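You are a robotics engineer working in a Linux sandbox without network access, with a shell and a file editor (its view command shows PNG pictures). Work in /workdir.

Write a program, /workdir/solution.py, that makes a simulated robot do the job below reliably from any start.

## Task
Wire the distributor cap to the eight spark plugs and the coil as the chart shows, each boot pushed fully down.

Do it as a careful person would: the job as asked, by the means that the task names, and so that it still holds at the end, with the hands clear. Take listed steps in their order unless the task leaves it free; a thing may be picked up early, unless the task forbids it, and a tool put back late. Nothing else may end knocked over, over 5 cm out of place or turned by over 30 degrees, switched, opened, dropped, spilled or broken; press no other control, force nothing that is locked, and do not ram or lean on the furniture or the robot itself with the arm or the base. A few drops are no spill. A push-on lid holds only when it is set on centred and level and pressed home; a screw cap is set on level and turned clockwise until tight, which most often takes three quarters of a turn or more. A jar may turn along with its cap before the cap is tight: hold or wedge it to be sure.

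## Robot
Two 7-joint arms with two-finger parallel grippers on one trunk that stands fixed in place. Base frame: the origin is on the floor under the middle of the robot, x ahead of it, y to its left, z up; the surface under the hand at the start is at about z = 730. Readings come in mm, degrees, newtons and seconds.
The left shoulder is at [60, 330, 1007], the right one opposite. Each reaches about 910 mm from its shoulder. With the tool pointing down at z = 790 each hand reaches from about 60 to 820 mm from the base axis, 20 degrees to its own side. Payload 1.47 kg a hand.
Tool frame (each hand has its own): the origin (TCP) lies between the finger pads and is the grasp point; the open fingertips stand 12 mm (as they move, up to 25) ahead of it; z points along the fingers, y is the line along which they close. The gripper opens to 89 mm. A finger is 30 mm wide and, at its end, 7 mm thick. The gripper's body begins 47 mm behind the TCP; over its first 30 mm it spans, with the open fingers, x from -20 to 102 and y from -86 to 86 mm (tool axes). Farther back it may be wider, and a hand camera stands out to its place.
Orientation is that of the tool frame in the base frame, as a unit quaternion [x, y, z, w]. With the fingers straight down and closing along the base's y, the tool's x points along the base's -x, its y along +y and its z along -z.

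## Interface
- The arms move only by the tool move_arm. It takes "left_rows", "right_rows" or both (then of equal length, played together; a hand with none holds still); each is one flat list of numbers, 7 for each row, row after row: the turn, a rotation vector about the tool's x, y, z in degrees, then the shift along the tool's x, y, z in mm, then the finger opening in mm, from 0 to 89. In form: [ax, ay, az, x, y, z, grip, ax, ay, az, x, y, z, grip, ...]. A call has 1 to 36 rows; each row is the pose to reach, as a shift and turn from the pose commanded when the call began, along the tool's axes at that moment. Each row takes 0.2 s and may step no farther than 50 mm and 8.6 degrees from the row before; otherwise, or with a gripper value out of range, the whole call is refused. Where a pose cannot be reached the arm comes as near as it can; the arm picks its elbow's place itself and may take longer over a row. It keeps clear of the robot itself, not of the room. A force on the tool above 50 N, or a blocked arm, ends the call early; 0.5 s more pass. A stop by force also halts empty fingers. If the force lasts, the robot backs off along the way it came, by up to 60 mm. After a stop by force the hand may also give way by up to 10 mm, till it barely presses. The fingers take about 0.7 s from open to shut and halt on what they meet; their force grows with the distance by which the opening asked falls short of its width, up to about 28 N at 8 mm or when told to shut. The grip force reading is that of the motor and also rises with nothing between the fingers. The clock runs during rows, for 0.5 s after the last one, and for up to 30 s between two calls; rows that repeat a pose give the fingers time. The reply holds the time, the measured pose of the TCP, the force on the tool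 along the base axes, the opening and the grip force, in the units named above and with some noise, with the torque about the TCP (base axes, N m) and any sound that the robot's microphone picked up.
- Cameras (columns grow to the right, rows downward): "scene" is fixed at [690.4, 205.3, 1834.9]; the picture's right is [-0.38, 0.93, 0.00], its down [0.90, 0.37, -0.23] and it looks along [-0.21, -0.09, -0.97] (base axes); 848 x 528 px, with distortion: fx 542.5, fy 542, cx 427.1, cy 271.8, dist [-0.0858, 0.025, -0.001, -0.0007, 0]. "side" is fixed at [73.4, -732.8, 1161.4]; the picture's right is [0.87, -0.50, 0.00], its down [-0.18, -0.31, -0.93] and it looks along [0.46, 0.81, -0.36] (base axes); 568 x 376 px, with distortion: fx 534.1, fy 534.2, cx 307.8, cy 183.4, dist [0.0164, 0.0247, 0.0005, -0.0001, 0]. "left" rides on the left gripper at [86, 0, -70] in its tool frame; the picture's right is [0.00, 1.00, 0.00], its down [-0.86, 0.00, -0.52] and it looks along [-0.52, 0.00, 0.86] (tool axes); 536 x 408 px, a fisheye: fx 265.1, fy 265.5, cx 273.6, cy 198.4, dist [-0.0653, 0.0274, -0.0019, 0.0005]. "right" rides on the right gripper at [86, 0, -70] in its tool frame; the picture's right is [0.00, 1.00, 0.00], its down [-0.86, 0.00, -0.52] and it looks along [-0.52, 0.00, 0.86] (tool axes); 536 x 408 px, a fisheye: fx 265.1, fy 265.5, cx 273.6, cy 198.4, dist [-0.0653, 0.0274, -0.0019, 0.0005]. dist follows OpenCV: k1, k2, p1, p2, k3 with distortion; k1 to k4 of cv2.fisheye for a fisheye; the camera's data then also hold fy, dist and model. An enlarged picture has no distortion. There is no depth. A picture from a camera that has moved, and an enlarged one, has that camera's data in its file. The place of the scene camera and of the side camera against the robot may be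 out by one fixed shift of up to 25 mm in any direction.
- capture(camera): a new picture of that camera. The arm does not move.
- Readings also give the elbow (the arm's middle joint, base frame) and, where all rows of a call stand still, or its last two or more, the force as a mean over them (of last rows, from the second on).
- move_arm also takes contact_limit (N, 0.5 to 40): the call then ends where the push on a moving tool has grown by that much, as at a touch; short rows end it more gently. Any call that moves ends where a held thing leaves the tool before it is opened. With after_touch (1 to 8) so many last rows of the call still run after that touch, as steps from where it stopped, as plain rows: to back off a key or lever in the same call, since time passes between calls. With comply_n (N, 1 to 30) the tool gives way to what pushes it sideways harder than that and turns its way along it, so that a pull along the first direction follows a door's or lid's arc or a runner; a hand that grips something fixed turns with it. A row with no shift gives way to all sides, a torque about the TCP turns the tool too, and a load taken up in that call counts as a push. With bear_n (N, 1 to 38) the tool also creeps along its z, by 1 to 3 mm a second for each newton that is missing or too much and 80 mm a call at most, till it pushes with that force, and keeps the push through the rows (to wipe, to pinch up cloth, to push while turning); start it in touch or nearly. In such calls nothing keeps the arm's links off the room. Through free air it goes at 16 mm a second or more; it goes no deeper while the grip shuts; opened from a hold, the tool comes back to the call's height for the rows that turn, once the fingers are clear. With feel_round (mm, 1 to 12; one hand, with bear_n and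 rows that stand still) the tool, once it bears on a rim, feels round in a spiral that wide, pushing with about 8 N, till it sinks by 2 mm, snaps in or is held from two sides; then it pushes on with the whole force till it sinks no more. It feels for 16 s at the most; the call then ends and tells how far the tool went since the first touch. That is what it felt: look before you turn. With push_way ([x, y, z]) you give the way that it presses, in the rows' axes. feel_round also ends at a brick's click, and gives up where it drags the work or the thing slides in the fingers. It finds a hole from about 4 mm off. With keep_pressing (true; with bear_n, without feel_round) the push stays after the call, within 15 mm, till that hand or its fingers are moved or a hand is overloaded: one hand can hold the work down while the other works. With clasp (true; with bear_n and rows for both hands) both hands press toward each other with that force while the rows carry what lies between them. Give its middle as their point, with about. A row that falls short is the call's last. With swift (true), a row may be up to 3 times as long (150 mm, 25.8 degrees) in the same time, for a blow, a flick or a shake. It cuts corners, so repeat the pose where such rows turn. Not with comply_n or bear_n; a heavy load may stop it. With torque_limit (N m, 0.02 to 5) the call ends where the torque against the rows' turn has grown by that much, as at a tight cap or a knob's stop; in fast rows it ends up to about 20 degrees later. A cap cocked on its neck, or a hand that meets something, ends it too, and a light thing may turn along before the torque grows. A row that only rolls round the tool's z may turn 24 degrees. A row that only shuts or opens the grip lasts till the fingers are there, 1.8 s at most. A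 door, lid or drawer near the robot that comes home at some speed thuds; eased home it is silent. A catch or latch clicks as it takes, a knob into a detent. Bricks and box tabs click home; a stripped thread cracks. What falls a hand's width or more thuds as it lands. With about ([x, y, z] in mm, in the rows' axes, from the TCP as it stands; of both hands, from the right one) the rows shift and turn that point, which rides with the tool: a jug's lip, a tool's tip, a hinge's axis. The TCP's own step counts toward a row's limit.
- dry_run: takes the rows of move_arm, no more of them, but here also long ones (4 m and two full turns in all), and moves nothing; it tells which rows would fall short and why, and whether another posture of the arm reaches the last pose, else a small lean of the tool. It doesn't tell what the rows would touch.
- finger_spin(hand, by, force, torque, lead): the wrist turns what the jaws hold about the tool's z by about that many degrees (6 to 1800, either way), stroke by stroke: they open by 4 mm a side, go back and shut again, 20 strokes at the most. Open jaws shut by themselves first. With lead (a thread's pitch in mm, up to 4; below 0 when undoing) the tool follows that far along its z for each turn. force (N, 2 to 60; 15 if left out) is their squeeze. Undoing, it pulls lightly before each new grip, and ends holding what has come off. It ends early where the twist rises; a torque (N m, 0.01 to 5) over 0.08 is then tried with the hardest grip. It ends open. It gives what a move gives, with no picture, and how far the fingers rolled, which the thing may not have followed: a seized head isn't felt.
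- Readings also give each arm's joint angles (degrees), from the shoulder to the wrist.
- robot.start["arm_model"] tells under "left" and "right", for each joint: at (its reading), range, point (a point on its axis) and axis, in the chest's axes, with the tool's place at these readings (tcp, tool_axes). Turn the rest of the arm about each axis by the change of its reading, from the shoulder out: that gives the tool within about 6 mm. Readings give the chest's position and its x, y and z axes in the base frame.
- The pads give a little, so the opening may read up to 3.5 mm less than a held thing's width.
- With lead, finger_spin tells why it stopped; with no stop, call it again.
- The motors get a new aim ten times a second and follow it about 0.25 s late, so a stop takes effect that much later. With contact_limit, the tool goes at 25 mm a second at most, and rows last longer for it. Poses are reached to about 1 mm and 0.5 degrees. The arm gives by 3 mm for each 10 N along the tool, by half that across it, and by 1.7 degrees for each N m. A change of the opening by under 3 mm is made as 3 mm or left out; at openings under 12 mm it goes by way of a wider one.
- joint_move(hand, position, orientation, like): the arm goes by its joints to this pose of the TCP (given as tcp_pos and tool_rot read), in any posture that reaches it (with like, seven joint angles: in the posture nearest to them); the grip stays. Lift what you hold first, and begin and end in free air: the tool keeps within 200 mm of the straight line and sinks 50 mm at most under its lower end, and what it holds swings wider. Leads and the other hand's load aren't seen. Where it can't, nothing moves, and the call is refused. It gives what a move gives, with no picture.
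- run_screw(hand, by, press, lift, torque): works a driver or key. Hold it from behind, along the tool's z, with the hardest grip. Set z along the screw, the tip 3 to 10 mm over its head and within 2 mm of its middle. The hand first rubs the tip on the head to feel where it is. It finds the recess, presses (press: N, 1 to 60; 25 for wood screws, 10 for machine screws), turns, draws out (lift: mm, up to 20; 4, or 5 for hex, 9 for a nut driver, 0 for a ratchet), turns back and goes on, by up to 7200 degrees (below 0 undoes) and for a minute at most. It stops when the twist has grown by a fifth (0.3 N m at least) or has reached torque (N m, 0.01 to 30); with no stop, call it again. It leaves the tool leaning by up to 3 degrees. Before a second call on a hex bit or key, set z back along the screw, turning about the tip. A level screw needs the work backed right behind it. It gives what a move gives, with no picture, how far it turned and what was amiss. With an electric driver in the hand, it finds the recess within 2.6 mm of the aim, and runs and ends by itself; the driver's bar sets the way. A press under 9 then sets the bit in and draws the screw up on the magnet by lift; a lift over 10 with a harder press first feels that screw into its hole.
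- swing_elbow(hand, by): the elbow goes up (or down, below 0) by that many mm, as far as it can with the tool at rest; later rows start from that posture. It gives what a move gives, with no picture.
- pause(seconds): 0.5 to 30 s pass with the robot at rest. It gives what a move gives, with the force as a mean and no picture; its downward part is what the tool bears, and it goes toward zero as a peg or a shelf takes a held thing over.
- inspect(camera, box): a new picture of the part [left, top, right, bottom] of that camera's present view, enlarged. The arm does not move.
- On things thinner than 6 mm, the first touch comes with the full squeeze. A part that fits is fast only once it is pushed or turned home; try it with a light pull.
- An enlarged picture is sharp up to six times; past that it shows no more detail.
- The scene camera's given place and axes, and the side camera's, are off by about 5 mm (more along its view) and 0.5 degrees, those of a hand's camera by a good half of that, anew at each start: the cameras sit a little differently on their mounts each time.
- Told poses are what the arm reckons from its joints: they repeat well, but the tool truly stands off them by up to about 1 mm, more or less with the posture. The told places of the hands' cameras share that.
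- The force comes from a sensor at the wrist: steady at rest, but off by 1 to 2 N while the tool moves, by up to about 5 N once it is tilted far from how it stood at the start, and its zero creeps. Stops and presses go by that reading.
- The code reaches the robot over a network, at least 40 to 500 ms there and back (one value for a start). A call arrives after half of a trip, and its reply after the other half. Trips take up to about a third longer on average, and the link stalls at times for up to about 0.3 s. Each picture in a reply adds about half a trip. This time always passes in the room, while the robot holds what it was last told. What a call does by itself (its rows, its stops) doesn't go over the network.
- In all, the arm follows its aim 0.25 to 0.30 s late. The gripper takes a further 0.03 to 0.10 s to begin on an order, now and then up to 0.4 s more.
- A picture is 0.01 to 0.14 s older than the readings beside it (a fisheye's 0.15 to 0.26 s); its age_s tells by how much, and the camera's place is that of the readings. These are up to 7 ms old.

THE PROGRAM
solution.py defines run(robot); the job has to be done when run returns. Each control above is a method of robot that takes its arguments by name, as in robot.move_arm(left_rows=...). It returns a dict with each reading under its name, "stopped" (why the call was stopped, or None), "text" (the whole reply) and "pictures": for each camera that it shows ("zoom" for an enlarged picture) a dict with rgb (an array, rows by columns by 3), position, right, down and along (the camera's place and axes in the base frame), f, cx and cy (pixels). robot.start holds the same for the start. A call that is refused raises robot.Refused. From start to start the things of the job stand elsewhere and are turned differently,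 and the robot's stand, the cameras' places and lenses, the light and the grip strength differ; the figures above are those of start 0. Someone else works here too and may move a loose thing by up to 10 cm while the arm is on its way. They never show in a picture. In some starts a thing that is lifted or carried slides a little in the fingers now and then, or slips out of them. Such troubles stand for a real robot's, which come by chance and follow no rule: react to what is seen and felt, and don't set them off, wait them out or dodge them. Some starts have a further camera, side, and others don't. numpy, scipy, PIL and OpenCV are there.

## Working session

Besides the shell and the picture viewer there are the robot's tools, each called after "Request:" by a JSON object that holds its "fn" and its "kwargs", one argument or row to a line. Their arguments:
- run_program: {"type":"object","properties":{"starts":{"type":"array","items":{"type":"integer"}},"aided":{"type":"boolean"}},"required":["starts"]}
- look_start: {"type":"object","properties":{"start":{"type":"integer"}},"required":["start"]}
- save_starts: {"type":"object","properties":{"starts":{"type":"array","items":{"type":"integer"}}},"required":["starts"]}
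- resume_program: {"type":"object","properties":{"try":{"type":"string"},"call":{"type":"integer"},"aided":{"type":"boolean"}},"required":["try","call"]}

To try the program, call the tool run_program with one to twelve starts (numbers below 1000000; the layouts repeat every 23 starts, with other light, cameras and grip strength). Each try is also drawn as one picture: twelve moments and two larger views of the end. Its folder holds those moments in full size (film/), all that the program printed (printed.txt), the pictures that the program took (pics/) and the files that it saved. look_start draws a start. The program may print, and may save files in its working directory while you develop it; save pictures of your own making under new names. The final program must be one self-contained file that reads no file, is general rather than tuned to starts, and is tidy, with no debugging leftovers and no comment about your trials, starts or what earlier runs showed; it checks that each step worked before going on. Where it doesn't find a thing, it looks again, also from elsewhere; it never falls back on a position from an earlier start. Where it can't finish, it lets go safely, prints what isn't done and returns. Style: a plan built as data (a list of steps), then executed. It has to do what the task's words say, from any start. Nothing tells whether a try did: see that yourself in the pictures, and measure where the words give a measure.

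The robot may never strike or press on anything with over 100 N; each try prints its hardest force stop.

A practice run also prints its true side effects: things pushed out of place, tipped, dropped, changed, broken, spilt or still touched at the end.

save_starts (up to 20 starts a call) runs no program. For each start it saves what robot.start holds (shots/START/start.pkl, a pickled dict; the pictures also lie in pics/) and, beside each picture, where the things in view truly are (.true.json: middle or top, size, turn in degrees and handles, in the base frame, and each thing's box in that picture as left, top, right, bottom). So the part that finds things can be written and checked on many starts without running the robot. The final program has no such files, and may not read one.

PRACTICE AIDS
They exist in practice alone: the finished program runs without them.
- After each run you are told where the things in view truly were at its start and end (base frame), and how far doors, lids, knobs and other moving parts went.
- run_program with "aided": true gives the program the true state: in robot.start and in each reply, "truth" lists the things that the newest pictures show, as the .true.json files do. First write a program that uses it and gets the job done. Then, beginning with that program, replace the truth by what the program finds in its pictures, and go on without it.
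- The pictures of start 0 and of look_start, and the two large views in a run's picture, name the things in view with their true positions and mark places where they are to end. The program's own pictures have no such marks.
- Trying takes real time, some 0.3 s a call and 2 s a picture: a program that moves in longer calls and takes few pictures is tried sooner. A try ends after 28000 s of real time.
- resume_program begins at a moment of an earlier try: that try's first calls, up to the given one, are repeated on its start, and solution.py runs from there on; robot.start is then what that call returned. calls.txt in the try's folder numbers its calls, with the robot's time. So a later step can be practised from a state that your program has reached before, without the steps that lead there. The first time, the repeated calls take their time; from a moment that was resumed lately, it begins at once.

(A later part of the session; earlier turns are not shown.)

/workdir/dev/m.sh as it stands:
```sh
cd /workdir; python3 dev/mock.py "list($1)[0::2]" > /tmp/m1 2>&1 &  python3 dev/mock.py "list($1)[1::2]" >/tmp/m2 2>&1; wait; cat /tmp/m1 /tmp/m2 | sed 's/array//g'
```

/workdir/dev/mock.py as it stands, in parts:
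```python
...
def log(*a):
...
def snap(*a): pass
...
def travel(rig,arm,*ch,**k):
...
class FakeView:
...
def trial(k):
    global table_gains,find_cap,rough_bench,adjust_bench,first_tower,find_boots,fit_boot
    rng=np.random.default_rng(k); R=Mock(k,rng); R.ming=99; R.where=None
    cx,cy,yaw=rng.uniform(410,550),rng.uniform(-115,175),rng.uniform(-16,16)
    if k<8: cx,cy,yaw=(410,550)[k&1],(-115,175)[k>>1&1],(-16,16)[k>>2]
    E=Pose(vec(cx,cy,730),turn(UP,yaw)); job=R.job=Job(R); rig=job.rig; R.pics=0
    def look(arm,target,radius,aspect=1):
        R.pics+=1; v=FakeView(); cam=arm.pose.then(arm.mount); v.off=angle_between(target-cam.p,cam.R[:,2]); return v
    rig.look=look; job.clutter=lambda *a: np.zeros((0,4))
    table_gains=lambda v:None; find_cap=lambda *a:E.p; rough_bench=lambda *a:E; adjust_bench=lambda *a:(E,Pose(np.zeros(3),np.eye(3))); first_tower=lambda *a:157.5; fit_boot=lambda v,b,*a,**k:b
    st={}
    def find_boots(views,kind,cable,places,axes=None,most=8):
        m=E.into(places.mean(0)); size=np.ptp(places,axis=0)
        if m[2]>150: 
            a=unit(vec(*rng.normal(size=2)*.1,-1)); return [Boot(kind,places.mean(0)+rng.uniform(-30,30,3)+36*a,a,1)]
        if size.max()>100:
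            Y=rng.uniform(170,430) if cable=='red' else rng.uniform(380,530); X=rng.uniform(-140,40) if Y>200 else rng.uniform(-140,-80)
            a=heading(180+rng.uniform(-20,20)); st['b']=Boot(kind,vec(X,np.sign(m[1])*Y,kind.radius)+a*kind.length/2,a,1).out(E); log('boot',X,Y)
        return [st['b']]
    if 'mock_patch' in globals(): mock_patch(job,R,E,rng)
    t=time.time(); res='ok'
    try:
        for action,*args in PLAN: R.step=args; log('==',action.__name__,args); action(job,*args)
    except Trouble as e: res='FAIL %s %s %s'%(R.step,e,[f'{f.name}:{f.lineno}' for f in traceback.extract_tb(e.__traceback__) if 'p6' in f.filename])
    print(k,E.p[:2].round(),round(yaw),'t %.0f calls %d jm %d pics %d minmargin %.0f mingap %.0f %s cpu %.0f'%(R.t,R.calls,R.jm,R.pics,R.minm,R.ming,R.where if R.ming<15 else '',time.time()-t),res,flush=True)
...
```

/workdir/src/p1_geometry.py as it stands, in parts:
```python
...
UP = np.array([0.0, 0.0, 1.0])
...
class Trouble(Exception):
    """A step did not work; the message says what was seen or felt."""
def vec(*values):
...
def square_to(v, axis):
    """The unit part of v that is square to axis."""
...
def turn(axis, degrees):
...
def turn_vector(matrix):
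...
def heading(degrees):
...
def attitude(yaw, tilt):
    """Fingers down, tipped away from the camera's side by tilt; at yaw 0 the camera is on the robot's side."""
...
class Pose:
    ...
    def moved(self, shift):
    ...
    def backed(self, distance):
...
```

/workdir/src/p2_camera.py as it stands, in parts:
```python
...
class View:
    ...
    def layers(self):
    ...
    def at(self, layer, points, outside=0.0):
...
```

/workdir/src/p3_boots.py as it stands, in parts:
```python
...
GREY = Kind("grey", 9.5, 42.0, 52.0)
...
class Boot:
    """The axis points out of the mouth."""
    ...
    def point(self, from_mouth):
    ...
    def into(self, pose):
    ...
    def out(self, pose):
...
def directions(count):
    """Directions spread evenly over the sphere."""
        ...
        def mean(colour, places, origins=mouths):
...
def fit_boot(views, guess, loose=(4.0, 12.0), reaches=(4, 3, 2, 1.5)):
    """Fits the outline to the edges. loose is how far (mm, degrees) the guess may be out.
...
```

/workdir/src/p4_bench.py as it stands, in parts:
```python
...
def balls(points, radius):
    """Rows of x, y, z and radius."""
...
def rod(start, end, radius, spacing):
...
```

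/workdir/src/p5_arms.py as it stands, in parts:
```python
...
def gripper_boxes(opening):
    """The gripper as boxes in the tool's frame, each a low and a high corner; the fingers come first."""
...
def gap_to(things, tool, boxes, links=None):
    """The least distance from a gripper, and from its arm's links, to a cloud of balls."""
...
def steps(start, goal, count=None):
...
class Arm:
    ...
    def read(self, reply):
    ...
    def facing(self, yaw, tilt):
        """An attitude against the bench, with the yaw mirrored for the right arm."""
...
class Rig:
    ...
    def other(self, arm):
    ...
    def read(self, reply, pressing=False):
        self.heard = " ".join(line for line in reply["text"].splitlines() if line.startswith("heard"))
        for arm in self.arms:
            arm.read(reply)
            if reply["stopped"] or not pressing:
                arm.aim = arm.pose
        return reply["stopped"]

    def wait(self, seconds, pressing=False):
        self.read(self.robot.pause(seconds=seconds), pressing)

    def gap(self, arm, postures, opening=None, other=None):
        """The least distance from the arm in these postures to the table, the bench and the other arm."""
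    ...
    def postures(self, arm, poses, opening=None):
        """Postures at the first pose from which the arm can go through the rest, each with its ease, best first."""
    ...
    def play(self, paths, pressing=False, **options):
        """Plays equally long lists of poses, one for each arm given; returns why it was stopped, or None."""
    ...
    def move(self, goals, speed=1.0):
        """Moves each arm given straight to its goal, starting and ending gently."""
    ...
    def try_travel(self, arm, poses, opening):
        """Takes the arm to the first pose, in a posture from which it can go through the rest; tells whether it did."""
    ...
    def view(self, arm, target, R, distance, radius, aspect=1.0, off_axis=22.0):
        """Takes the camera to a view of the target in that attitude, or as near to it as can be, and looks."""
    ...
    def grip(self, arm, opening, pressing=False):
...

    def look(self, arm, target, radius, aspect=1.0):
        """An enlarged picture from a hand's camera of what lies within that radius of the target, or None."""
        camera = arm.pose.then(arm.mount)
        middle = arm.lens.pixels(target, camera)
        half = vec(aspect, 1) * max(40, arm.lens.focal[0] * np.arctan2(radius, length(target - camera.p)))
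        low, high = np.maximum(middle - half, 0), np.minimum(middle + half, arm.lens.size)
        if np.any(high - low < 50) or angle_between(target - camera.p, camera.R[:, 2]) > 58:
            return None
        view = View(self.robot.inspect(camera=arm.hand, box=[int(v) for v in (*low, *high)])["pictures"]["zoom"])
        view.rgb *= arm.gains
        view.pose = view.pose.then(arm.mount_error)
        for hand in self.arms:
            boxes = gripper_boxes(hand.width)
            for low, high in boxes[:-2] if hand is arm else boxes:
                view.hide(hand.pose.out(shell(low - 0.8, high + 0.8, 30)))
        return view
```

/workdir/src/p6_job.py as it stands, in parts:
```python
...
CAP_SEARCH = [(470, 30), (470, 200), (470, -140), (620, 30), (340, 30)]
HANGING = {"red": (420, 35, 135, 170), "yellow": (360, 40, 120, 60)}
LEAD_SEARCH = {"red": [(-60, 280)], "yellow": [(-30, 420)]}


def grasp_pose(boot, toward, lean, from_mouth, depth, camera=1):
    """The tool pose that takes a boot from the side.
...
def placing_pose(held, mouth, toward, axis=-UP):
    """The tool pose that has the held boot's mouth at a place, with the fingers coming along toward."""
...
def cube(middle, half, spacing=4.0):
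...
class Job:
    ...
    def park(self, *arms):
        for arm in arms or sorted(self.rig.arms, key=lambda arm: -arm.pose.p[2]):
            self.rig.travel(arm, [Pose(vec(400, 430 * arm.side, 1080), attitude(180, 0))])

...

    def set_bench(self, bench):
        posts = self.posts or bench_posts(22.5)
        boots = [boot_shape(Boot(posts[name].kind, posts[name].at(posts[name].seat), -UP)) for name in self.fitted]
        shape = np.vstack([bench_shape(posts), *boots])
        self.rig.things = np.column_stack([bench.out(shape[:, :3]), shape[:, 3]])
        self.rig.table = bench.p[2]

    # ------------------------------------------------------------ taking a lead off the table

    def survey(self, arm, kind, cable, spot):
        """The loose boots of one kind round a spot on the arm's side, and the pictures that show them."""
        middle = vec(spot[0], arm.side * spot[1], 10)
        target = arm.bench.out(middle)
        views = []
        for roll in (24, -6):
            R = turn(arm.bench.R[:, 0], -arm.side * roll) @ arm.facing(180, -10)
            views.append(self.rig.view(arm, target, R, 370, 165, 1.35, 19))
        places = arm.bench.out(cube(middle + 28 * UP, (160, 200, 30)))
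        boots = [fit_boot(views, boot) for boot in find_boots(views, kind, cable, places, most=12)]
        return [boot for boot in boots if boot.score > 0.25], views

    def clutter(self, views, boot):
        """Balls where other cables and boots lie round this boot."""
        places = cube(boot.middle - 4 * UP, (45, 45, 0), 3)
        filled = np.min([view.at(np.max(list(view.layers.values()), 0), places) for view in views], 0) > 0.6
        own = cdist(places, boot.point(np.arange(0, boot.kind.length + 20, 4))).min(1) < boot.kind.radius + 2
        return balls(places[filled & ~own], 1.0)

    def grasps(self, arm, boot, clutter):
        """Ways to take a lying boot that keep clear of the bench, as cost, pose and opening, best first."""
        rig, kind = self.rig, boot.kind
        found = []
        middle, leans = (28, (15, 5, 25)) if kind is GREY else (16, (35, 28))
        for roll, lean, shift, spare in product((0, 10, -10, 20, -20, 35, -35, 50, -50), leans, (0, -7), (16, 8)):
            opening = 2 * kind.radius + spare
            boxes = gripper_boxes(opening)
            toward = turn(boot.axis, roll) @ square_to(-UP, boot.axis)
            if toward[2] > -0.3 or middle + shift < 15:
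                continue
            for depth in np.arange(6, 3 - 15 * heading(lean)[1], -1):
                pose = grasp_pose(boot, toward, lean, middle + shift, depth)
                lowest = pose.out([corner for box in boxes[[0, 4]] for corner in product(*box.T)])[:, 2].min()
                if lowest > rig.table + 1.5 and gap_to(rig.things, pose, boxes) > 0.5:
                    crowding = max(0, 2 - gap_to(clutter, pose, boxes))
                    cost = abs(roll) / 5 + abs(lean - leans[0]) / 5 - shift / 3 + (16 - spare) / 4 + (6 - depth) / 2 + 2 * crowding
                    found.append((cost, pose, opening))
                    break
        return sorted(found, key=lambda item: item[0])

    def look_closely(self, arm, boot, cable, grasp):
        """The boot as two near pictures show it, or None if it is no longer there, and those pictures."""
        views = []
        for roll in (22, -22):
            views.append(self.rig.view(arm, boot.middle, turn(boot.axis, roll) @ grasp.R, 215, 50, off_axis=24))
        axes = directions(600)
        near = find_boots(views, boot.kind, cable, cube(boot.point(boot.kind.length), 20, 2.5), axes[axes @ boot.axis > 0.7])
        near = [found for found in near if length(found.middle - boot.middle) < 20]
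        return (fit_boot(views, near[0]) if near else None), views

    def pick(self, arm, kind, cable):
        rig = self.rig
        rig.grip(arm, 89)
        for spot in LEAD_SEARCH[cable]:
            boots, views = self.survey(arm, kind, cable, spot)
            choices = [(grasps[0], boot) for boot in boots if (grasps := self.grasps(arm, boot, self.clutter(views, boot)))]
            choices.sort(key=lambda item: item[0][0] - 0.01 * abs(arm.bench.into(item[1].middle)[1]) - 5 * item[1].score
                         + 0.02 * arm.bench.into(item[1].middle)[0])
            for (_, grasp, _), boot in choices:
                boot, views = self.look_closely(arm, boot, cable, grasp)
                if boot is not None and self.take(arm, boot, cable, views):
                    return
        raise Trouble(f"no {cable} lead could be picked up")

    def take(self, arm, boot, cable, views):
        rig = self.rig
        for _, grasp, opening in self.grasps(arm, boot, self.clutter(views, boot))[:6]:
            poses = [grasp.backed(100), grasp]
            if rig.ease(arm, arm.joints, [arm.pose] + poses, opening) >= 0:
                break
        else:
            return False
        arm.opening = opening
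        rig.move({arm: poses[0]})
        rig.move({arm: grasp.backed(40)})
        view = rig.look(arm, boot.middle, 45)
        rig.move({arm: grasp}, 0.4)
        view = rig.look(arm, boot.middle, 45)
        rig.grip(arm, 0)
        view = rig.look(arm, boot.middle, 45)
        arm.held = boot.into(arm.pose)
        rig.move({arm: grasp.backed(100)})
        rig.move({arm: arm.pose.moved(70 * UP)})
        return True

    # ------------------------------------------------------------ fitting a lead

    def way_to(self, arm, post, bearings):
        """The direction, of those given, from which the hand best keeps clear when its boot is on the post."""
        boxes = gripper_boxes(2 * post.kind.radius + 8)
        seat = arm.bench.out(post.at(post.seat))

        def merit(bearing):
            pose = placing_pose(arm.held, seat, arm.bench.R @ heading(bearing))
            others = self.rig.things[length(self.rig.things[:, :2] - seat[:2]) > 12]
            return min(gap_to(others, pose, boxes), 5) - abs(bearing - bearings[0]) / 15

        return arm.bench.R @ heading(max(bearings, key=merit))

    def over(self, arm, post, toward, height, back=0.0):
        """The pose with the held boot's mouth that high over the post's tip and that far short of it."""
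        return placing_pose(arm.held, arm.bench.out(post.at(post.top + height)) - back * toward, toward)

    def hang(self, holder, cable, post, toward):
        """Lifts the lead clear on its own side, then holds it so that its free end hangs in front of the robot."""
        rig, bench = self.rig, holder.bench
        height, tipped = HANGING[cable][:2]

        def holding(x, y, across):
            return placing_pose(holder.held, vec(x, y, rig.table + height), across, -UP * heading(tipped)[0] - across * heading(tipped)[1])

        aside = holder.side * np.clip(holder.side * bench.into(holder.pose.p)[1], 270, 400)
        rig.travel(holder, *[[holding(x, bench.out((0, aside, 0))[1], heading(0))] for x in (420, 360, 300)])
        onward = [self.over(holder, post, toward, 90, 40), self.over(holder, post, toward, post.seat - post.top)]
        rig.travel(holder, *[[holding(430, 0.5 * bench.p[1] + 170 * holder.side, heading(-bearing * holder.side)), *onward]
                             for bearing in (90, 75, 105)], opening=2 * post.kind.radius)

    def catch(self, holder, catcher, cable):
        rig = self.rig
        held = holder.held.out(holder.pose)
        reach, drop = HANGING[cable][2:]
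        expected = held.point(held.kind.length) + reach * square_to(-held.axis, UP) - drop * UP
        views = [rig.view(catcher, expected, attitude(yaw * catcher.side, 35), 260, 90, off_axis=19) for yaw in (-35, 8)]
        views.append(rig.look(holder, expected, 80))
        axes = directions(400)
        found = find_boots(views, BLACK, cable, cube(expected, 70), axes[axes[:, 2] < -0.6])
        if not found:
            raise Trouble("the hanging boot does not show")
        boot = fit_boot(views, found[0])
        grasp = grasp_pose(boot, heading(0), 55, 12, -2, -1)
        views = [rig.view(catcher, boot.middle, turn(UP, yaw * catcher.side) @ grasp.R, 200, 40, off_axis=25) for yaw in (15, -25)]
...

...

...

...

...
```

```bash
cd /workdir && cp -r src /tmp/src_011 && python3 - <<'E'
s=open('src/p6_job.py').read()
head=s[:s.index("    # ------------------------------------------------------------ taking a lead off the table")]
head=head.replace('''HANGING = {"red": (420, 35, 135, 170), "yellow": (360, 40, 120, 60)}
LEAD_SEARCH = {"red": [(-60, 280)], "yellow": [(-30, 420)]}
''','''LEAD_SEARCH = {"red": [(-60, 280), (-60, 280), (100, 280)], "yellow": [(20, 420), (20, 420), (20, 280)]}
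HANG_SPOTS = [(-115, 30), (-115, 70), (-115, -10), (-90, 30), (-140, 30), (-60, 30), (-90, 90), (-90, -40)]
TRIES = 6


@dataclass(frozen=True)
class Hold:
    """How a boot sits in the fingers; see grasp_pose. The first lean is the best."""
    leans: tuple
    from_mouth: float
    depth: float
    camera: int


PLUG_HOLD = Hold((15, 5, 25), 28, 6, 1)
COIL_HOLD = Hold((35, 28), 16, 6, 1)
TOWER_HOLD = Hold((55,), 12, -2, -1)


@dataclass
class End:
    """One end of a lead: its post, the arm that fits it, and from which bearing the fingers best come."""
    post: Post
    arm: Arm
    hold: Hold
    bearing: float


@dataclass
class Lead:
    """The outer end goes to a plug or the coil, the inner one to the cap."""
    cable: str
    outer: End
    inner: End
    troubles: int = 0

    @property
    def length(self):
        return 270 if self.cable == "red" else 170
''')
body='''    # ------------------------------------------------------------ taking a lead off the table

    def survey(self, arm, kind, cable, spot):
        """The loose boots of one kind round a spot on the arm's side, and the pictures that show them."""
        middle = vec(spot[0], arm.side * spot[1], 10)
        target = arm.bench.out(middle)
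        views = []
        for roll in (24, -6):
            R = turn(arm.bench.R[:, 0], -arm.side * roll) @ arm.facing(180, -10)
            views.append(self.rig.view(arm, target, R, 370, 165, 1.35, 19))
        places = arm.bench.out(cube(middle + 28 * UP, (160, 200, 30)))
        fitted = arm.bench.out([self.posts[name].at(self.posts[name].top) for name in self.fitted] + [-999 * UP])
        boots = []
        for boot in find_boots(views, kind, cable, places, most=12):
            boot = fit_boot(views, boot)
            taken = np.vstack([fitted, *[other.middle for other in boots]])
            if boot.score > 0.25 and boot.middle[2] > self.rig.table + 3 and length(taken - boot.middle).min() > 15:
                boots.append(boot)
        return boots, views

    def clutter(self, views, boot):
        """Balls where other cables and boots lie round this boot."""
        places = cube(boot.middle - 4 * UP, (45, 45, 0), 3)
        filled = np.min([view.at(np.max(list(view.layers.values()), 0), places) for view in views], 0) > 0.6
        own = cdist(places, boot.point(np.arange(0, boot.kind.length + 20, 4))).min(1) < boot.kind.radius + 2
        return balls(places[filled & ~own], 1.0)

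    def grasps(self, hold, boot, clutter):
        """Ways to take a lying boot that keep clear of the bench, as cost, pose and opening, best first."""
        rig, found = self.rig, []
        for roll, lean, shift, spare in product((0, 10, -10, 20, -20, 35, -35, 50, -50), hold.leans, (0, -7), (16, 8)):
            opening = 2 * boot.kind.radius + spare
            boxes = gripper_boxes(opening)
            toward = turn(boot.axis, roll) @ square_to(-UP, boot.axis)
            if toward[2] > -0.3 or hold.from_mouth + shift < 15:
                continue
            for depth in np.arange(hold.depth, 3 - 15 * heading(lean)[1], -1):
                pose = grasp_pose(boot, toward, lean, hold.from_mouth + shift, depth, hold.camera)
                lowest = pose.out([corner for box in boxes[[0, 4]] for corner in product(*box.T)])[:, 2].min()
                if lowest > rig.table + 1.5 and gap_to(rig.things, pose, boxes) > 0.5:
                    crowding = max(0, 2 - gap_to(clutter, pose, boxes))
                    cost = (abs(roll) + abs(lean - hold.leans[0])) / 5 - shift / 3 + (16 - spare) / 4 + (hold.depth - depth) / 2
                    found.append((cost + 2 * crowding, pose, opening))
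                    break
        return sorted(found, key=lambda item: item[0])

    def look_closely(self, arm, boot, cable, grasp):
        """The boot as two near pictures show it, and those pictures."""
        views = []
        for roll in (22, -22):
            views.append(self.rig.view(arm, boot.middle, turn(boot.axis, roll) @ grasp.R, 215, 50, off_axis=24))
        axes = directions(600)
        near = find_boots(views, boot.kind, cable, cube(boot.point(boot.kind.length), 20, 2.5), axes[axes @ boot.axis > 0.7])
        near = [found for found in near if length(found.middle - boot.middle) < 20]
        if not near:
            raise Trouble("the boot is no longer where it was seen")
        return fit_boot(views, near[0]), views

    def pick(self, lead):
        """Takes a loose lead by its outer boot."""
        rig, arm, hold = self.rig, lead.outer.arm, lead.outer.hold
        self.park(rig.other(arm))
        rig.grip(arm, 89)
        for spot in LEAD_SEARCH[lead.cable]:
            boots, views = self.survey(arm, lead.outer.post.kind, lead.cable, spot)
            choices = []
            for boot in boots:
                for cost, grasp, opening in self.grasps(hold, boot, self.clutter(views, boot))[:3]:
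                    if rig.postures(arm, [grasp.backed(100), grasp], opening):
                        x, y, _ = arm.bench.into(boot.middle)
                        choices.append((cost - 5 * boot.score - 0.01 * abs(y) + 0.02 * x, boot, grasp))
                        break
            if choices:
                _, boot, grasp = min(choices, key=lambda item: item[0])
                return self.take(lead, *self.look_closely(arm, boot, lead.cable, grasp))
        raise Trouble(f"no {lead.cable} lead lies within reach")

    def take(self, lead, boot, views):
        rig, arm = self.rig, lead.outer.arm
        for _, grasp, opening in self.grasps(lead.outer.hold, boot, self.clutter(views, boot))[:6]:
            if rig.try_travel(arm, [grasp.backed(100), grasp], opening):
                break
        else:
            raise Trouble("the fingers cannot get at the boot")
        arm.opening = opening
        rig.move({arm: grasp.backed(40)})
        self.check_still(arm, boot)
        rig.move({arm: grasp}, 0.4)
        rig.close_on(arm, boot)
        self.measure_held(arm)
        rig.move({arm: grasp.backed(100)})

    def check_still(self, arm, boot):
        seen = fit_boot([self.rig.look(arm, boot.middle, 45)], boot)
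        if seen.score < 0.35 or length(seen.middle - boot.middle) > 5:
            raise Trouble("the boot has moved")

    # ------------------------------------------------------------ getting both ends in hand

    def way_to(self, end, held):
        """The direction from which the hand best keeps clear when its boot is on the post."""
        arm, post = end.arm, end.post
        boxes = gripper_boxes(2 * post.kind.radius + 8)
        seat = arm.bench.out(post.at(post.seat))
        others = self.rig.things[length(self.rig.things[:, :2] - seat[:2]) > 12]
        others = np.vstack([others, *[rod(*arm.bench.out([self.posts[name].at(z) for z in (115, 170)]), 4, 6)
                                      for name in self.fitted - {post.name}]])

        def merit(change):
            pose = placing_pose(held, seat, arm.bench.R @ heading(end.bearing + change))
            return min(gap_to(others, pose, boxes), 5) - abs(change) / 15

        return arm.bench.R @ heading(end.bearing + max(range(-40, 41, 10), key=merit))

    def over(self, end, height, back=0.0, held=None):
        """The pose with the held boot's mouth that high over the post's tip and that far short of it."""
        held = held or end.arm.held
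        way = self.way_to(end, held)
        return placing_pose(held, end.arm.bench.out(end.post.at(end.post.top + height)) - back * way, way)

    def way_down(self, end, held=None):
        return [self.over(end, 125, 40, held), self.over(end, end.post.seat - end.post.top, 0, held)]

    def hang(self, lead, end):
        """Holds the lead so that its free end hangs in front of the bench; returns where that end's neck should be."""
        rig, arm = self.rig, end.arm
        inward = -arm.side * arm.bench.R[:, 1]
        axis = -UP * heading(40)[0] - inward * heading(40)[1]
        sag = 97 * inward - (lead.length - 70) * UP

        def holding(x, y, swing):
            neck = arm.bench.out((x, arm.side * y, 260)) - sag
            return placing_pose(arm.held, neck + arm.held.kind.length * axis, turn(UP, swing) @ arm.bench.R @ heading(end.bearing), axis)

        if abs(arm.bench.into(arm.pose.p)[1]) > 180 and arm.pose.p[2] < rig.table + 200:
            rig.travel(arm, *[[holding(x, y, 0)] for x, y in product((-115, -60, -170), (220, 170))])
        spots = np.roll(HANG_SPOTS, -lead.troubles, 0)
        rig.travel(arm, *[[holding(x, y, 0), *self.way_down(end)] for x, y in spots], opening=2 * end.post.kind.radius)
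        self.measure_held(arm)
        return arm.held.out(arm.pose).point(arm.held.kind.length) + sag

    def catch(self, lead, holding, end):
        """Lets the free end of a lead hang from one hand, and takes it with the other."""
        rig, arm, hold, kind = self.rig, end.arm, end.hold, end.post.kind
        rig.grip(arm, 89)
        self.park(arm)
        neck = self.hang(lead, holding)

        def grasp_of(boot):
            return grasp_pose(boot, arm.bench.R @ heading(end.bearing), hold.leans[0], hold.from_mouth, hold.depth, hold.camera)

        def views_of(boot, yaws, distance, radius):
            return [rig.view(arm, boot.middle, turn(UP, yaw * arm.side) @ grasp_of(boot).R, distance, radius, off_axis=22) for yaw in yaws]

        views = views_of(Boot(kind, neck - kind.length * UP, -UP), (15, -25), 250, 85)
        axes = directions(400)
        found = find_boots(views, kind, lead.cable, cube(neck, 60), axes[axes[:, 2] < -0.6])
        if not found:
            raise Trouble("the hanging boot does not show")
        boot = fit_boot(views, found[0])
        boot = fit_boot(views_of(boot, (-25, 15), 200, 40), boot)
        if boot.score < 0.4:
            raise Trouble("the hanging boot does not show clearly")
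        grasp = grasp_of(boot)
        arm.opening = 50
        rig.travel(arm, [grasp.backed(70), grasp, *self.way_down(end, boot.into(grasp))], [grasp.backed(70), grasp], opening=32)
        rig.move({arm: grasp}, 0.6)
        rig.look(arm, boot.middle, 40)
        rig.close_on(arm, boot)
        self.measure_held(arm)

    # ------------------------------------------------------------ fitting a lead

    def mouth(self, end):
        """Where the held boot's mouth is, from the tip of its post."""
        return end.arm.bench.into(end.arm.held.out(end.arm.pose).mouth) - end.post.at(end.post.top)

    def enter(self, end):
        """Lowers the boot over the post's tip and centres it there by feel."""
        rig, arm = self.rig, end.arm
        start = self.over(end, 3)
        along = square_to(start.R[:, 2], UP)
        across = np.cross(UP, along)
        inside = 7 if end.post.kind is GREY else 5
        for u, v in [(0, 0), (-2.5, 0), (2.5, 0), (0, 2.5), (0, -2.5), (-5, 0), (5, 0), (-3.5, 3), (3.5, 3), (-3.5, -3), (3.5, -3)]:
            rig.move({arm: start.moved(u * along + v * across)})
            zero = arm.force
            touched = rig.feel(arm, -(3 + inside) * UP, 1.5)
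            log("   enter", end.post.name, u, v, touched, self.mouth(end), arm.force - zero, arm.width)
            if not touched:
                break
            rig.move({arm: arm.pose.moved(4 * UP)})
        else:
            raise Trouble(f"the boot does not go over the tip of {end.post.name}")
        for direction in (along, across):
            middle, walls = arm.pose, []
            for sign in (1, -1):
                touched = rig.feel(arm, direction * (sign * 7 + (middle.p - arm.pose.p) @ direction), 0.8)
                walls.append((arm.pose.p - middle.p) @ direction)
                log("   wall", end.post.name, sign, touched, "%.1f" % walls[-1], self.mouth(end), arm.force - zero, arm.width)
            rig.move({arm: middle.moved(np.mean(walls) * direction)})
        log("   CENTRE", end.post.name, "along %.1f across %.1f" % ((arm.pose.p - start.p) @ along, (arm.pose.p - start.p) @ across), self.mouth(end), arm.force - zero)
        return zero

    def push_home(self, end, zero):
        """Pushes the boot straight down, giving way sideways; tells whether it snapped home."""
        rig, arm = self.rig, end.arm
        upright, snapped = arm.pose.R, False
        aim = arm.aim
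        for _ in range(22):
            force = arm.force - zero
            if length(force) > 42 or (snapped and force[2] > 24):
                break
            shift = 0.2 * force * (1, 1, 0) - (4 if force[2] < 30 else 2.5) * UP
            aim = Pose(aim.p + shift, turn(turn_vector(upright @ arm.pose.R.T), 0.5) @ aim.R)
            stopped = rig.play({arm: [aim]}, pressing=True)
            snapped = snapped or "snap" in rig.heard
            log("   press", end.post.name, "lag", aim.p - arm.pose.p, "at", self.mouth(end) + end.post.top * UP, arm.force - zero,
                "tilt", turn_vector(arm.pose.R @ upright.T), arm.width, rig.heard)
            if stopped:
                break
        rig.play({arm: [arm.pose]})
        return snapped

    def fit(self, end):
        rig, arm = self.rig, end.arm
        rig.move({arm: self.over(end, 12)})
        self.measure_held(arm)
        snapped = self.push_home(end, self.enter(end))
        self.measure_held(arm)
        log("RESULT", end.post.name, snapped, self.mouth(end) + (end.post.top - end.post.seat) * UP)
        self.fitted.add(end.post.name)
        rig.release(arm, 2 * end.post.kind.radius + 9)
        rig.move({arm: arm.pose.backed(70)}, 0.6)
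        self.set_bench(arm.bench)
        rig.look(arm, arm.bench.out(end.post.at(end.post.top + 3)), 40)

    def fit_inner(self, lead):
        for height, back in ((110, 40), (12, 25)):
            self.rig.move({lead.outer.arm: self.over(lead.outer, height + 25, 35), lead.inner.arm: self.over(lead.inner, height, back)})
        self.fit(lead.inner)

    def fit_outer(self, lead):
        self.fit(lead.outer)
        self.withdraw(lead.outer.arm)
        self.withdraw(lead.inner.arm)

    def withdraw(self, arm):
        """Takes a hand back out from among the cables."""
        back = -square_to(arm.pose.R[:, 2], UP)
        self.rig.travel(arm, *[[arm.pose.moved(up * UP + out * back)] for up, out in ((140, 70), (140, 30), (100, 40), (60, 30), (60, 0))])

    def pull_off(self, lead):
        raise Trouble("lost the outer end")

    def next_step(self, lead):
        """What to do with a lead, from what the hands hold and which ends are on their posts."""
        outer, inner = lead.outer, lead.inner
        if inner.post.name in self.fitted:
            return (self.fit_outer, lead) if outer.arm.held else (self.pull_off, lead)
        if outer.arm.held and inner.arm.held:
            return self.fit_inner, lead
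        if outer.arm.held:
            return self.catch, lead, outer, inner
        if inner.arm.held:
            return self.catch, lead, inner, outer
        return self.pick, lead

    def wire(self, cable, outer, inner):
        rig, outer, inner = self.rig, self.posts[outer], self.posts[inner]
        arm = rig.left if outer.y > 0 else rig.right
        lead = Lead(cable, End(outer, arm, PLUG_HOLD if outer.kind is GREY else COIL_HOLD, -90 * arm.side),
                    End(inner, rig.other(arm), TOWER_HOLD, 0))
        while not {outer.name, inner.name} <= self.fitted:
            step, *arguments = self.next_step(lead)
            try:
                step(*arguments)
            except Trouble as trouble:
                print(f"{inner.name} to {outer.name}: {trouble}")
                lead.troubles += 1
                if lead.troubles >= TRIES:
                    raise
        snap("s_" + inner.name.replace(" ", ""))

    def measure_held(self, arm):
        for eye in self.rig.arms:
            target = arm.held.out(arm.pose).point(12)
            if eye is arm or (length(eye.pose.p - target) < 250 and arm.pose.p[2] < self.rig.table + 160):
                self.rig.look(eye, target, 38)


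PLAN = [
    (Job.park,),
    (Job.find_bench,),
    (Job.calibrate, "left"),
    (Job.calibrate, "right"),
    (Job.wire, "red", "plug 6", "tower 6"),
    (Job.wire, "red", "plug 3", "tower 3"),
    (Job.wire, "yellow", "coil", "centre"),
    (Job.wire, "red", "plug 5", "tower 5"),
    (Job.wire, "red", "plug 4", "tower 4"),
    (Job.wire, "red", "plug 7", "tower 7"),
    (Job.wire, "red", "plug 8", "tower 8"),
    (Job.wire, "red", "plug 1", "tower 1"),
    (Job.wire, "red", "plug 2", "tower 2"),
    (Job.park,),
]


def run(robot):
    job = Job(robot)
    for action, *arguments in PLAN:
        action(job, *arguments)
'''
head=head.replace('''            self.rig.travel(arm, [Pose(vec(400, 430 * arm.side, 1080), attitude(180, 0))])''','''            rest = Pose(vec(400, 430 * arm.side, 1080), attitude(180, 0))
            if max(arm.pose.gap(rest)) > 5:
                self.rig.travel(arm, [rest])''')
open('src/p6_job.py','w').write(head+body)

s=open('src/p5_arms.py').read()
s=s.replace('''                arm.aim = arm.pose
        return reply["stopped"]
''','''                arm.aim = arm.pose
        for arm in self.arms:
            if arm.held and arm.width < arm.held.kind.radius:
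                arm.held = None
                raise Trouble(f"the boot has slipped out of the {arm.hand} hand")
        return reply["stopped"]
''')
s=s.replace('''    def look(self, arm, target''','''    def close_on(self, arm, boot):
        self.grip(arm, 0)
        if not boot.kind.radius < arm.width < 2 * boot.kind.radius + 2:
            width = arm.width
            self.grip(arm, 2 * boot.kind.radius + 10)
            self.move({arm: arm.pose.backed(70)})
            raise Trouble(f"the {arm.hand} fingers closed to {width:.0f} mm, which is not one boot")
        arm.held = boot.into(arm.pose)

    def release(self, arm, opening):
        arm.held = None
        self.grip(arm, opening)

    def feel(self, arm, shift, pace):
        """Shifts the hand by that many mm a row until it touches something; tells whether it did."""
        path = steps(arm.aim, arm.aim.moved(shift), int(length(shift) / pace) + 1)
        return self.play({arm: path}, contact_limit=3.0) is not None

    def look(self, arm, target''')
open('src/p5_arms.py','w').write(s)
E
cat > /tmp/p.py <<'E'
s=open('/workdir/dev/mock.py').read()
s=s.replace("    if 'mock_patch'","    job.enter=lambda end: (rig.move({end.arm:job.over(end,3)}),rig.move({end.arm:job.over(end,end.post.seat-end.post.top-8)}),rig.move({end.arm:job.over(end,end.post.seat-end.post.top)}),0)[-1]; job.push_home=lambda *a:True\n    if 'mock_patch'")
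s=s.replace("st['b']=Boot(kind,vec(X,np.sign(m[1])*Y,kind.radius)+a*kind.length/2,a,1).out(E); log('boot',X,Y)","st['b']=Boot(kind,vec(X,np.sign(m[1])*Y,kind.radius)+a*kind.length/2,a,1).out(E); log('boot',X,Y)\n            if cable=='yellow': return [st['b'],Boot(kind,st['b'].mouth-240*st['b'].axis,-st['b'].axis,1)]")
s=s.replace("        return [st['b']]","        b=st['b']\n        if length(b.middle-places.mean(0))>100: b=Boot(kind,b.mouth-240*b.axis,-b.axis,1)\n        return [b]")
open('/workdir/dev/mock.py','w').write(s)
E
python3 /tmp/p.py; time bash dev/m.sh "range(16)"
```

```text
0 [ 410. -115.] -16 t 688 calls 355 jm 11 pics 226 minmargin 7 mingap -3 ['wire', 'fit_inner', ['red', 'plug 3', 'tower 3']] cpu 13 ok
tower 3 to plug 3: the right arm finds no free way
tower 3 to plug 3: the right arm finds no free way
tower 3 to plug 3: the right arm finds no free way
tower 3 to plug 3: the left arm did not arrive: out of reach
tower 3 to plug 3: the left arm did not arrive: out of reach
tower 3 to plug 3: the left arm did not arrive: out of reach
2 [410. 175.] -16 t 225 calls 97 jm 8 pics 64 minmargin 10 mingap 8 ['wire', 'catch', ['red', 'plug 3', 'tower 3']] cpu 8 FAIL ['red', 'plug 3', 'tower 3'] the left arm did not arrive: out of reach ['wire:407', 'fit_inner:370']
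tower 6 to plug 6: the fingers cannot get at the boot
tower 3 to plug 3: the left arm finds no free way
tower 3 to plug 3: the left arm finds no free way
tower 4 to plug 4: the right arm finds no free way
tower 4 to plug 4: the left arm finds no free way
tower 4 to plug 4: the left arm finds no free way
tower 4 to plug 4: the left arm finds no free way
tower 1 to plug 1: the right arm finds no free way
tower 1 to plug 1: the left arm finds no free way
tower 2 to plug 2: the left arm finds no free way
tower 2 to plug 2: the left arm finds no free way
tower 2 to plug 2: the left arm finds no free way
tower 2 to plug 2: the left arm finds no free way
tower 2 to plug 2: the left arm finds no free way
tower 2 to plug 2: the left arm finds no free way
4 [ 410. -115.] 16 t 746 calls 356 jm 34 pics 224 minmargin 3 mingap -4 ['wire', 'fit_inner', ['red', 'plug 3', 'tower 3']] cpu 25 FAIL ['red', 'plug 2', 'tower 2'] the left arm finds no free way ['wire:407', 'pick:192', 'park:86']
tower 2 to plug 2: the right arm finds no free way
6 [410. 175.] 16 t 726 calls 360 jm 17 pics 223 minmargin 5 mingap -3 ['wire', 'fit_inner', ['red', 'plug 3', 'tower 3']] cpu 16 ok
tower 3 to plug 3: the left arm did not arrive: out of reach
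tower 3 to plug 3: the right arm did not arrive: out of reach
tower 3 to plug 3: the right arm did not arrive: out of reach
tower 3 to plug 3: the right arm did not arrive: out of reach
tower 3 to plug 3: the right arm did not arrive: out of reach
tower 3 to plug 3: the right arm did not arrive: out of reach
8 [456. 171.] -6 t 184 calls 80 jm 3 pics 51 minmargin 8 mingap -1 ['wire', 'fit_inner', ['red', 'plug 3', 'tower 3']] cpu 3 FAIL ['red', 'plug 3', 'tower 3'] the right arm did not arrive: out of reach ['wire:407', 'fit_inner:370']
tower 1 to plug 1: the fingers cannot get at the boot
10 [544. -55.] 11 t 728 calls 357 jm 13 pics 224 minmargin 9 mingap -5 ['wire', 'fit_inner', ['red', 'plug 3', 'tower 3']] cpu 14 ok
tower 3 to plug 3: the left arm did not arrive: out of reach
tower 3 to plug 3: the right arm did not arrive: out of reach
tower 3 to plug 3: the right arm did not arrive: out of reach
tower 3 to plug 3: the right arm did not arrive: out of reach
tower 3 to plug 3: the right arm did not arrive: out of reach
tower 3 to plug 3: the right arm did not arrive: out of reach
12 [445. 160.] -10 t 177 calls 80 jm 3 pics 51 minmargin 9 mingap -4 ['wire', 'fit_inner', ['red', 'plug 3', 'tower 3']] cpu 3 FAIL ['red', 'plug 3', 'tower 3'] the right arm did not arrive: out of reach ['wire:407', 'fit_inner:370']
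tower 6 to plug 6: the fingers cannot get at the boot
tower 5 to plug 5: the fingers cannot get at the boot
tower 1 to plug 1: the fingers cannot get at the boot
14 [526. -10.] 6 t 755 calls 369 jm 21 pics 232 minmargin 3 mingap -5 ['wire', 'fit_inner', ['red', 'plug 3', 'tower 3']] cpu 17 ok
tower 8 to plug 8: the fingers cannot get at the boot
1 [ 550. -115.] -16 t 709 calls 356 jm 22 pics 224 minmargin 3 mingap -3 ['wire', 'fit_inner', ['red', 'plug 3', 'tower 3']] cpu 15 ok
tower 3 to plug 3: the right arm finds no free way
tower 3 to plug 3: the right arm finds no free way
tower 3 to plug 3: the left arm did not arrive: out of reach
tower 3 to plug 3: the left arm did not arrive: out of reach
tower 3 to plug 3: the left arm did not arrive: out of reach
tower 3 to plug 3: the left arm did not arrive: out of reach
3 [550. 175.] -16 t 203 calls 90 jm 6 pics 57 minmargin 1 mingap 15 ['catch', 'views_of', ['red', 'plug 3', 'tower 3']] cpu 7 FAIL ['red', 'plug 3', 'tower 3'] the left arm did not arrive: out of reach ['wire:407', 'fit_inner:370']
tower 5 to plug 5: the right arm did not arrive: out of reach
tower 8 to plug 8: the right arm did not arrive: out of reach
5 [ 550. -115.] 16 t 711 calls 357 jm 24 pics 222 minmargin 0 mingap -5 ['wire', 'fit_inner', ['red', 'plug 3', 'tower 3']] cpu 18 ok
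centre to coil: the left arm finds no free way
centre to coil: the left arm finds no free way
centre to coil: the left arm finds no free way
centre to coil: the left arm finds no free way
centre to coil: the left arm finds no free way
centre to coil: the left arm finds no free way
7 [550. 175.] 16 t 196 calls 93 jm 1 pics 61 minmargin 11 mingap -6 ['wire', 'fit_inner', ['red', 'plug 3', 'tower 3']] cpu 5 FAIL ['yellow', 'coil', 'centre'] the left arm finds no free way ['wire:407', 'pick:192', 'park:86']
centre to coil: the left arm finds no free way
9 [532. -32.] 3 t 713 calls 359 jm 10 pics 225 minmargin 4 mingap -5 ['wire', 'fit_inner', ['red', 'plug 3', 'tower 3']] cpu 14 ok
tower 6 to plug 6: the fingers cannot get at the boot
tower 3 to plug 3: the fingers cannot get at the boot
tower 8 to plug 8: the right arm did not arrive: out of reach
tower 8 to plug 8: the right arm finds no free way
tower 8 to plug 8: the right arm finds no free way
tower 8 to plug 8: the right arm finds no free way
tower 8 to plug 8: the right arm finds no free way
tower 8 to plug 8: the right arm finds no free way
11 [428.  30.] 3 t 553 calls 275 jm 12 pics 174 minmargin 1 mingap -4 ['wire', 'fit_inner', ['red', 'plug 3', 'tower 3']] cpu 16 FAIL ['red', 'plug 8', 'tower 8'] the right arm finds no free way ['wire:407', 'catch:277', 'hang:266']
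tower 3 to plug 3: the fingers cannot get at the boot
13 [531. 133.] 10 t 717 calls 357 jm 18 pics 224 minmargin 4 mingap -6 ['wire', 'fit_inner', ['red', 'plug 3', 'tower 3']] cpu 15 ok
tower 3 to plug 3: the right arm did not arrive: out of reach
tower 3 to plug 3: the right arm did not arrive: out of reach
tower 3 to plug 3: the right arm did not arrive: out of reach
tower 3 to plug 3: the right arm did not arrive: out of reach
tower 3 to plug 3: the right arm did not arrive: out of reach
tower 3 to plug 3: the right arm did not arrive: out of reach
15 [507. 122.] -5 t 190 calls 83 jm 4 pics 51 minmargin 1 mingap -3 ['wire', 'fit_inner', ['red', 'plug 3', 'tower 3']] cpu 5 FAIL ['red', 'plug 3', 'tower 3'] the right arm did not arrive: out of reach ['wire:407', 'fit_inner:370']
real	1m42.030s
user	3m12.878s
sys	0m0.459s
```

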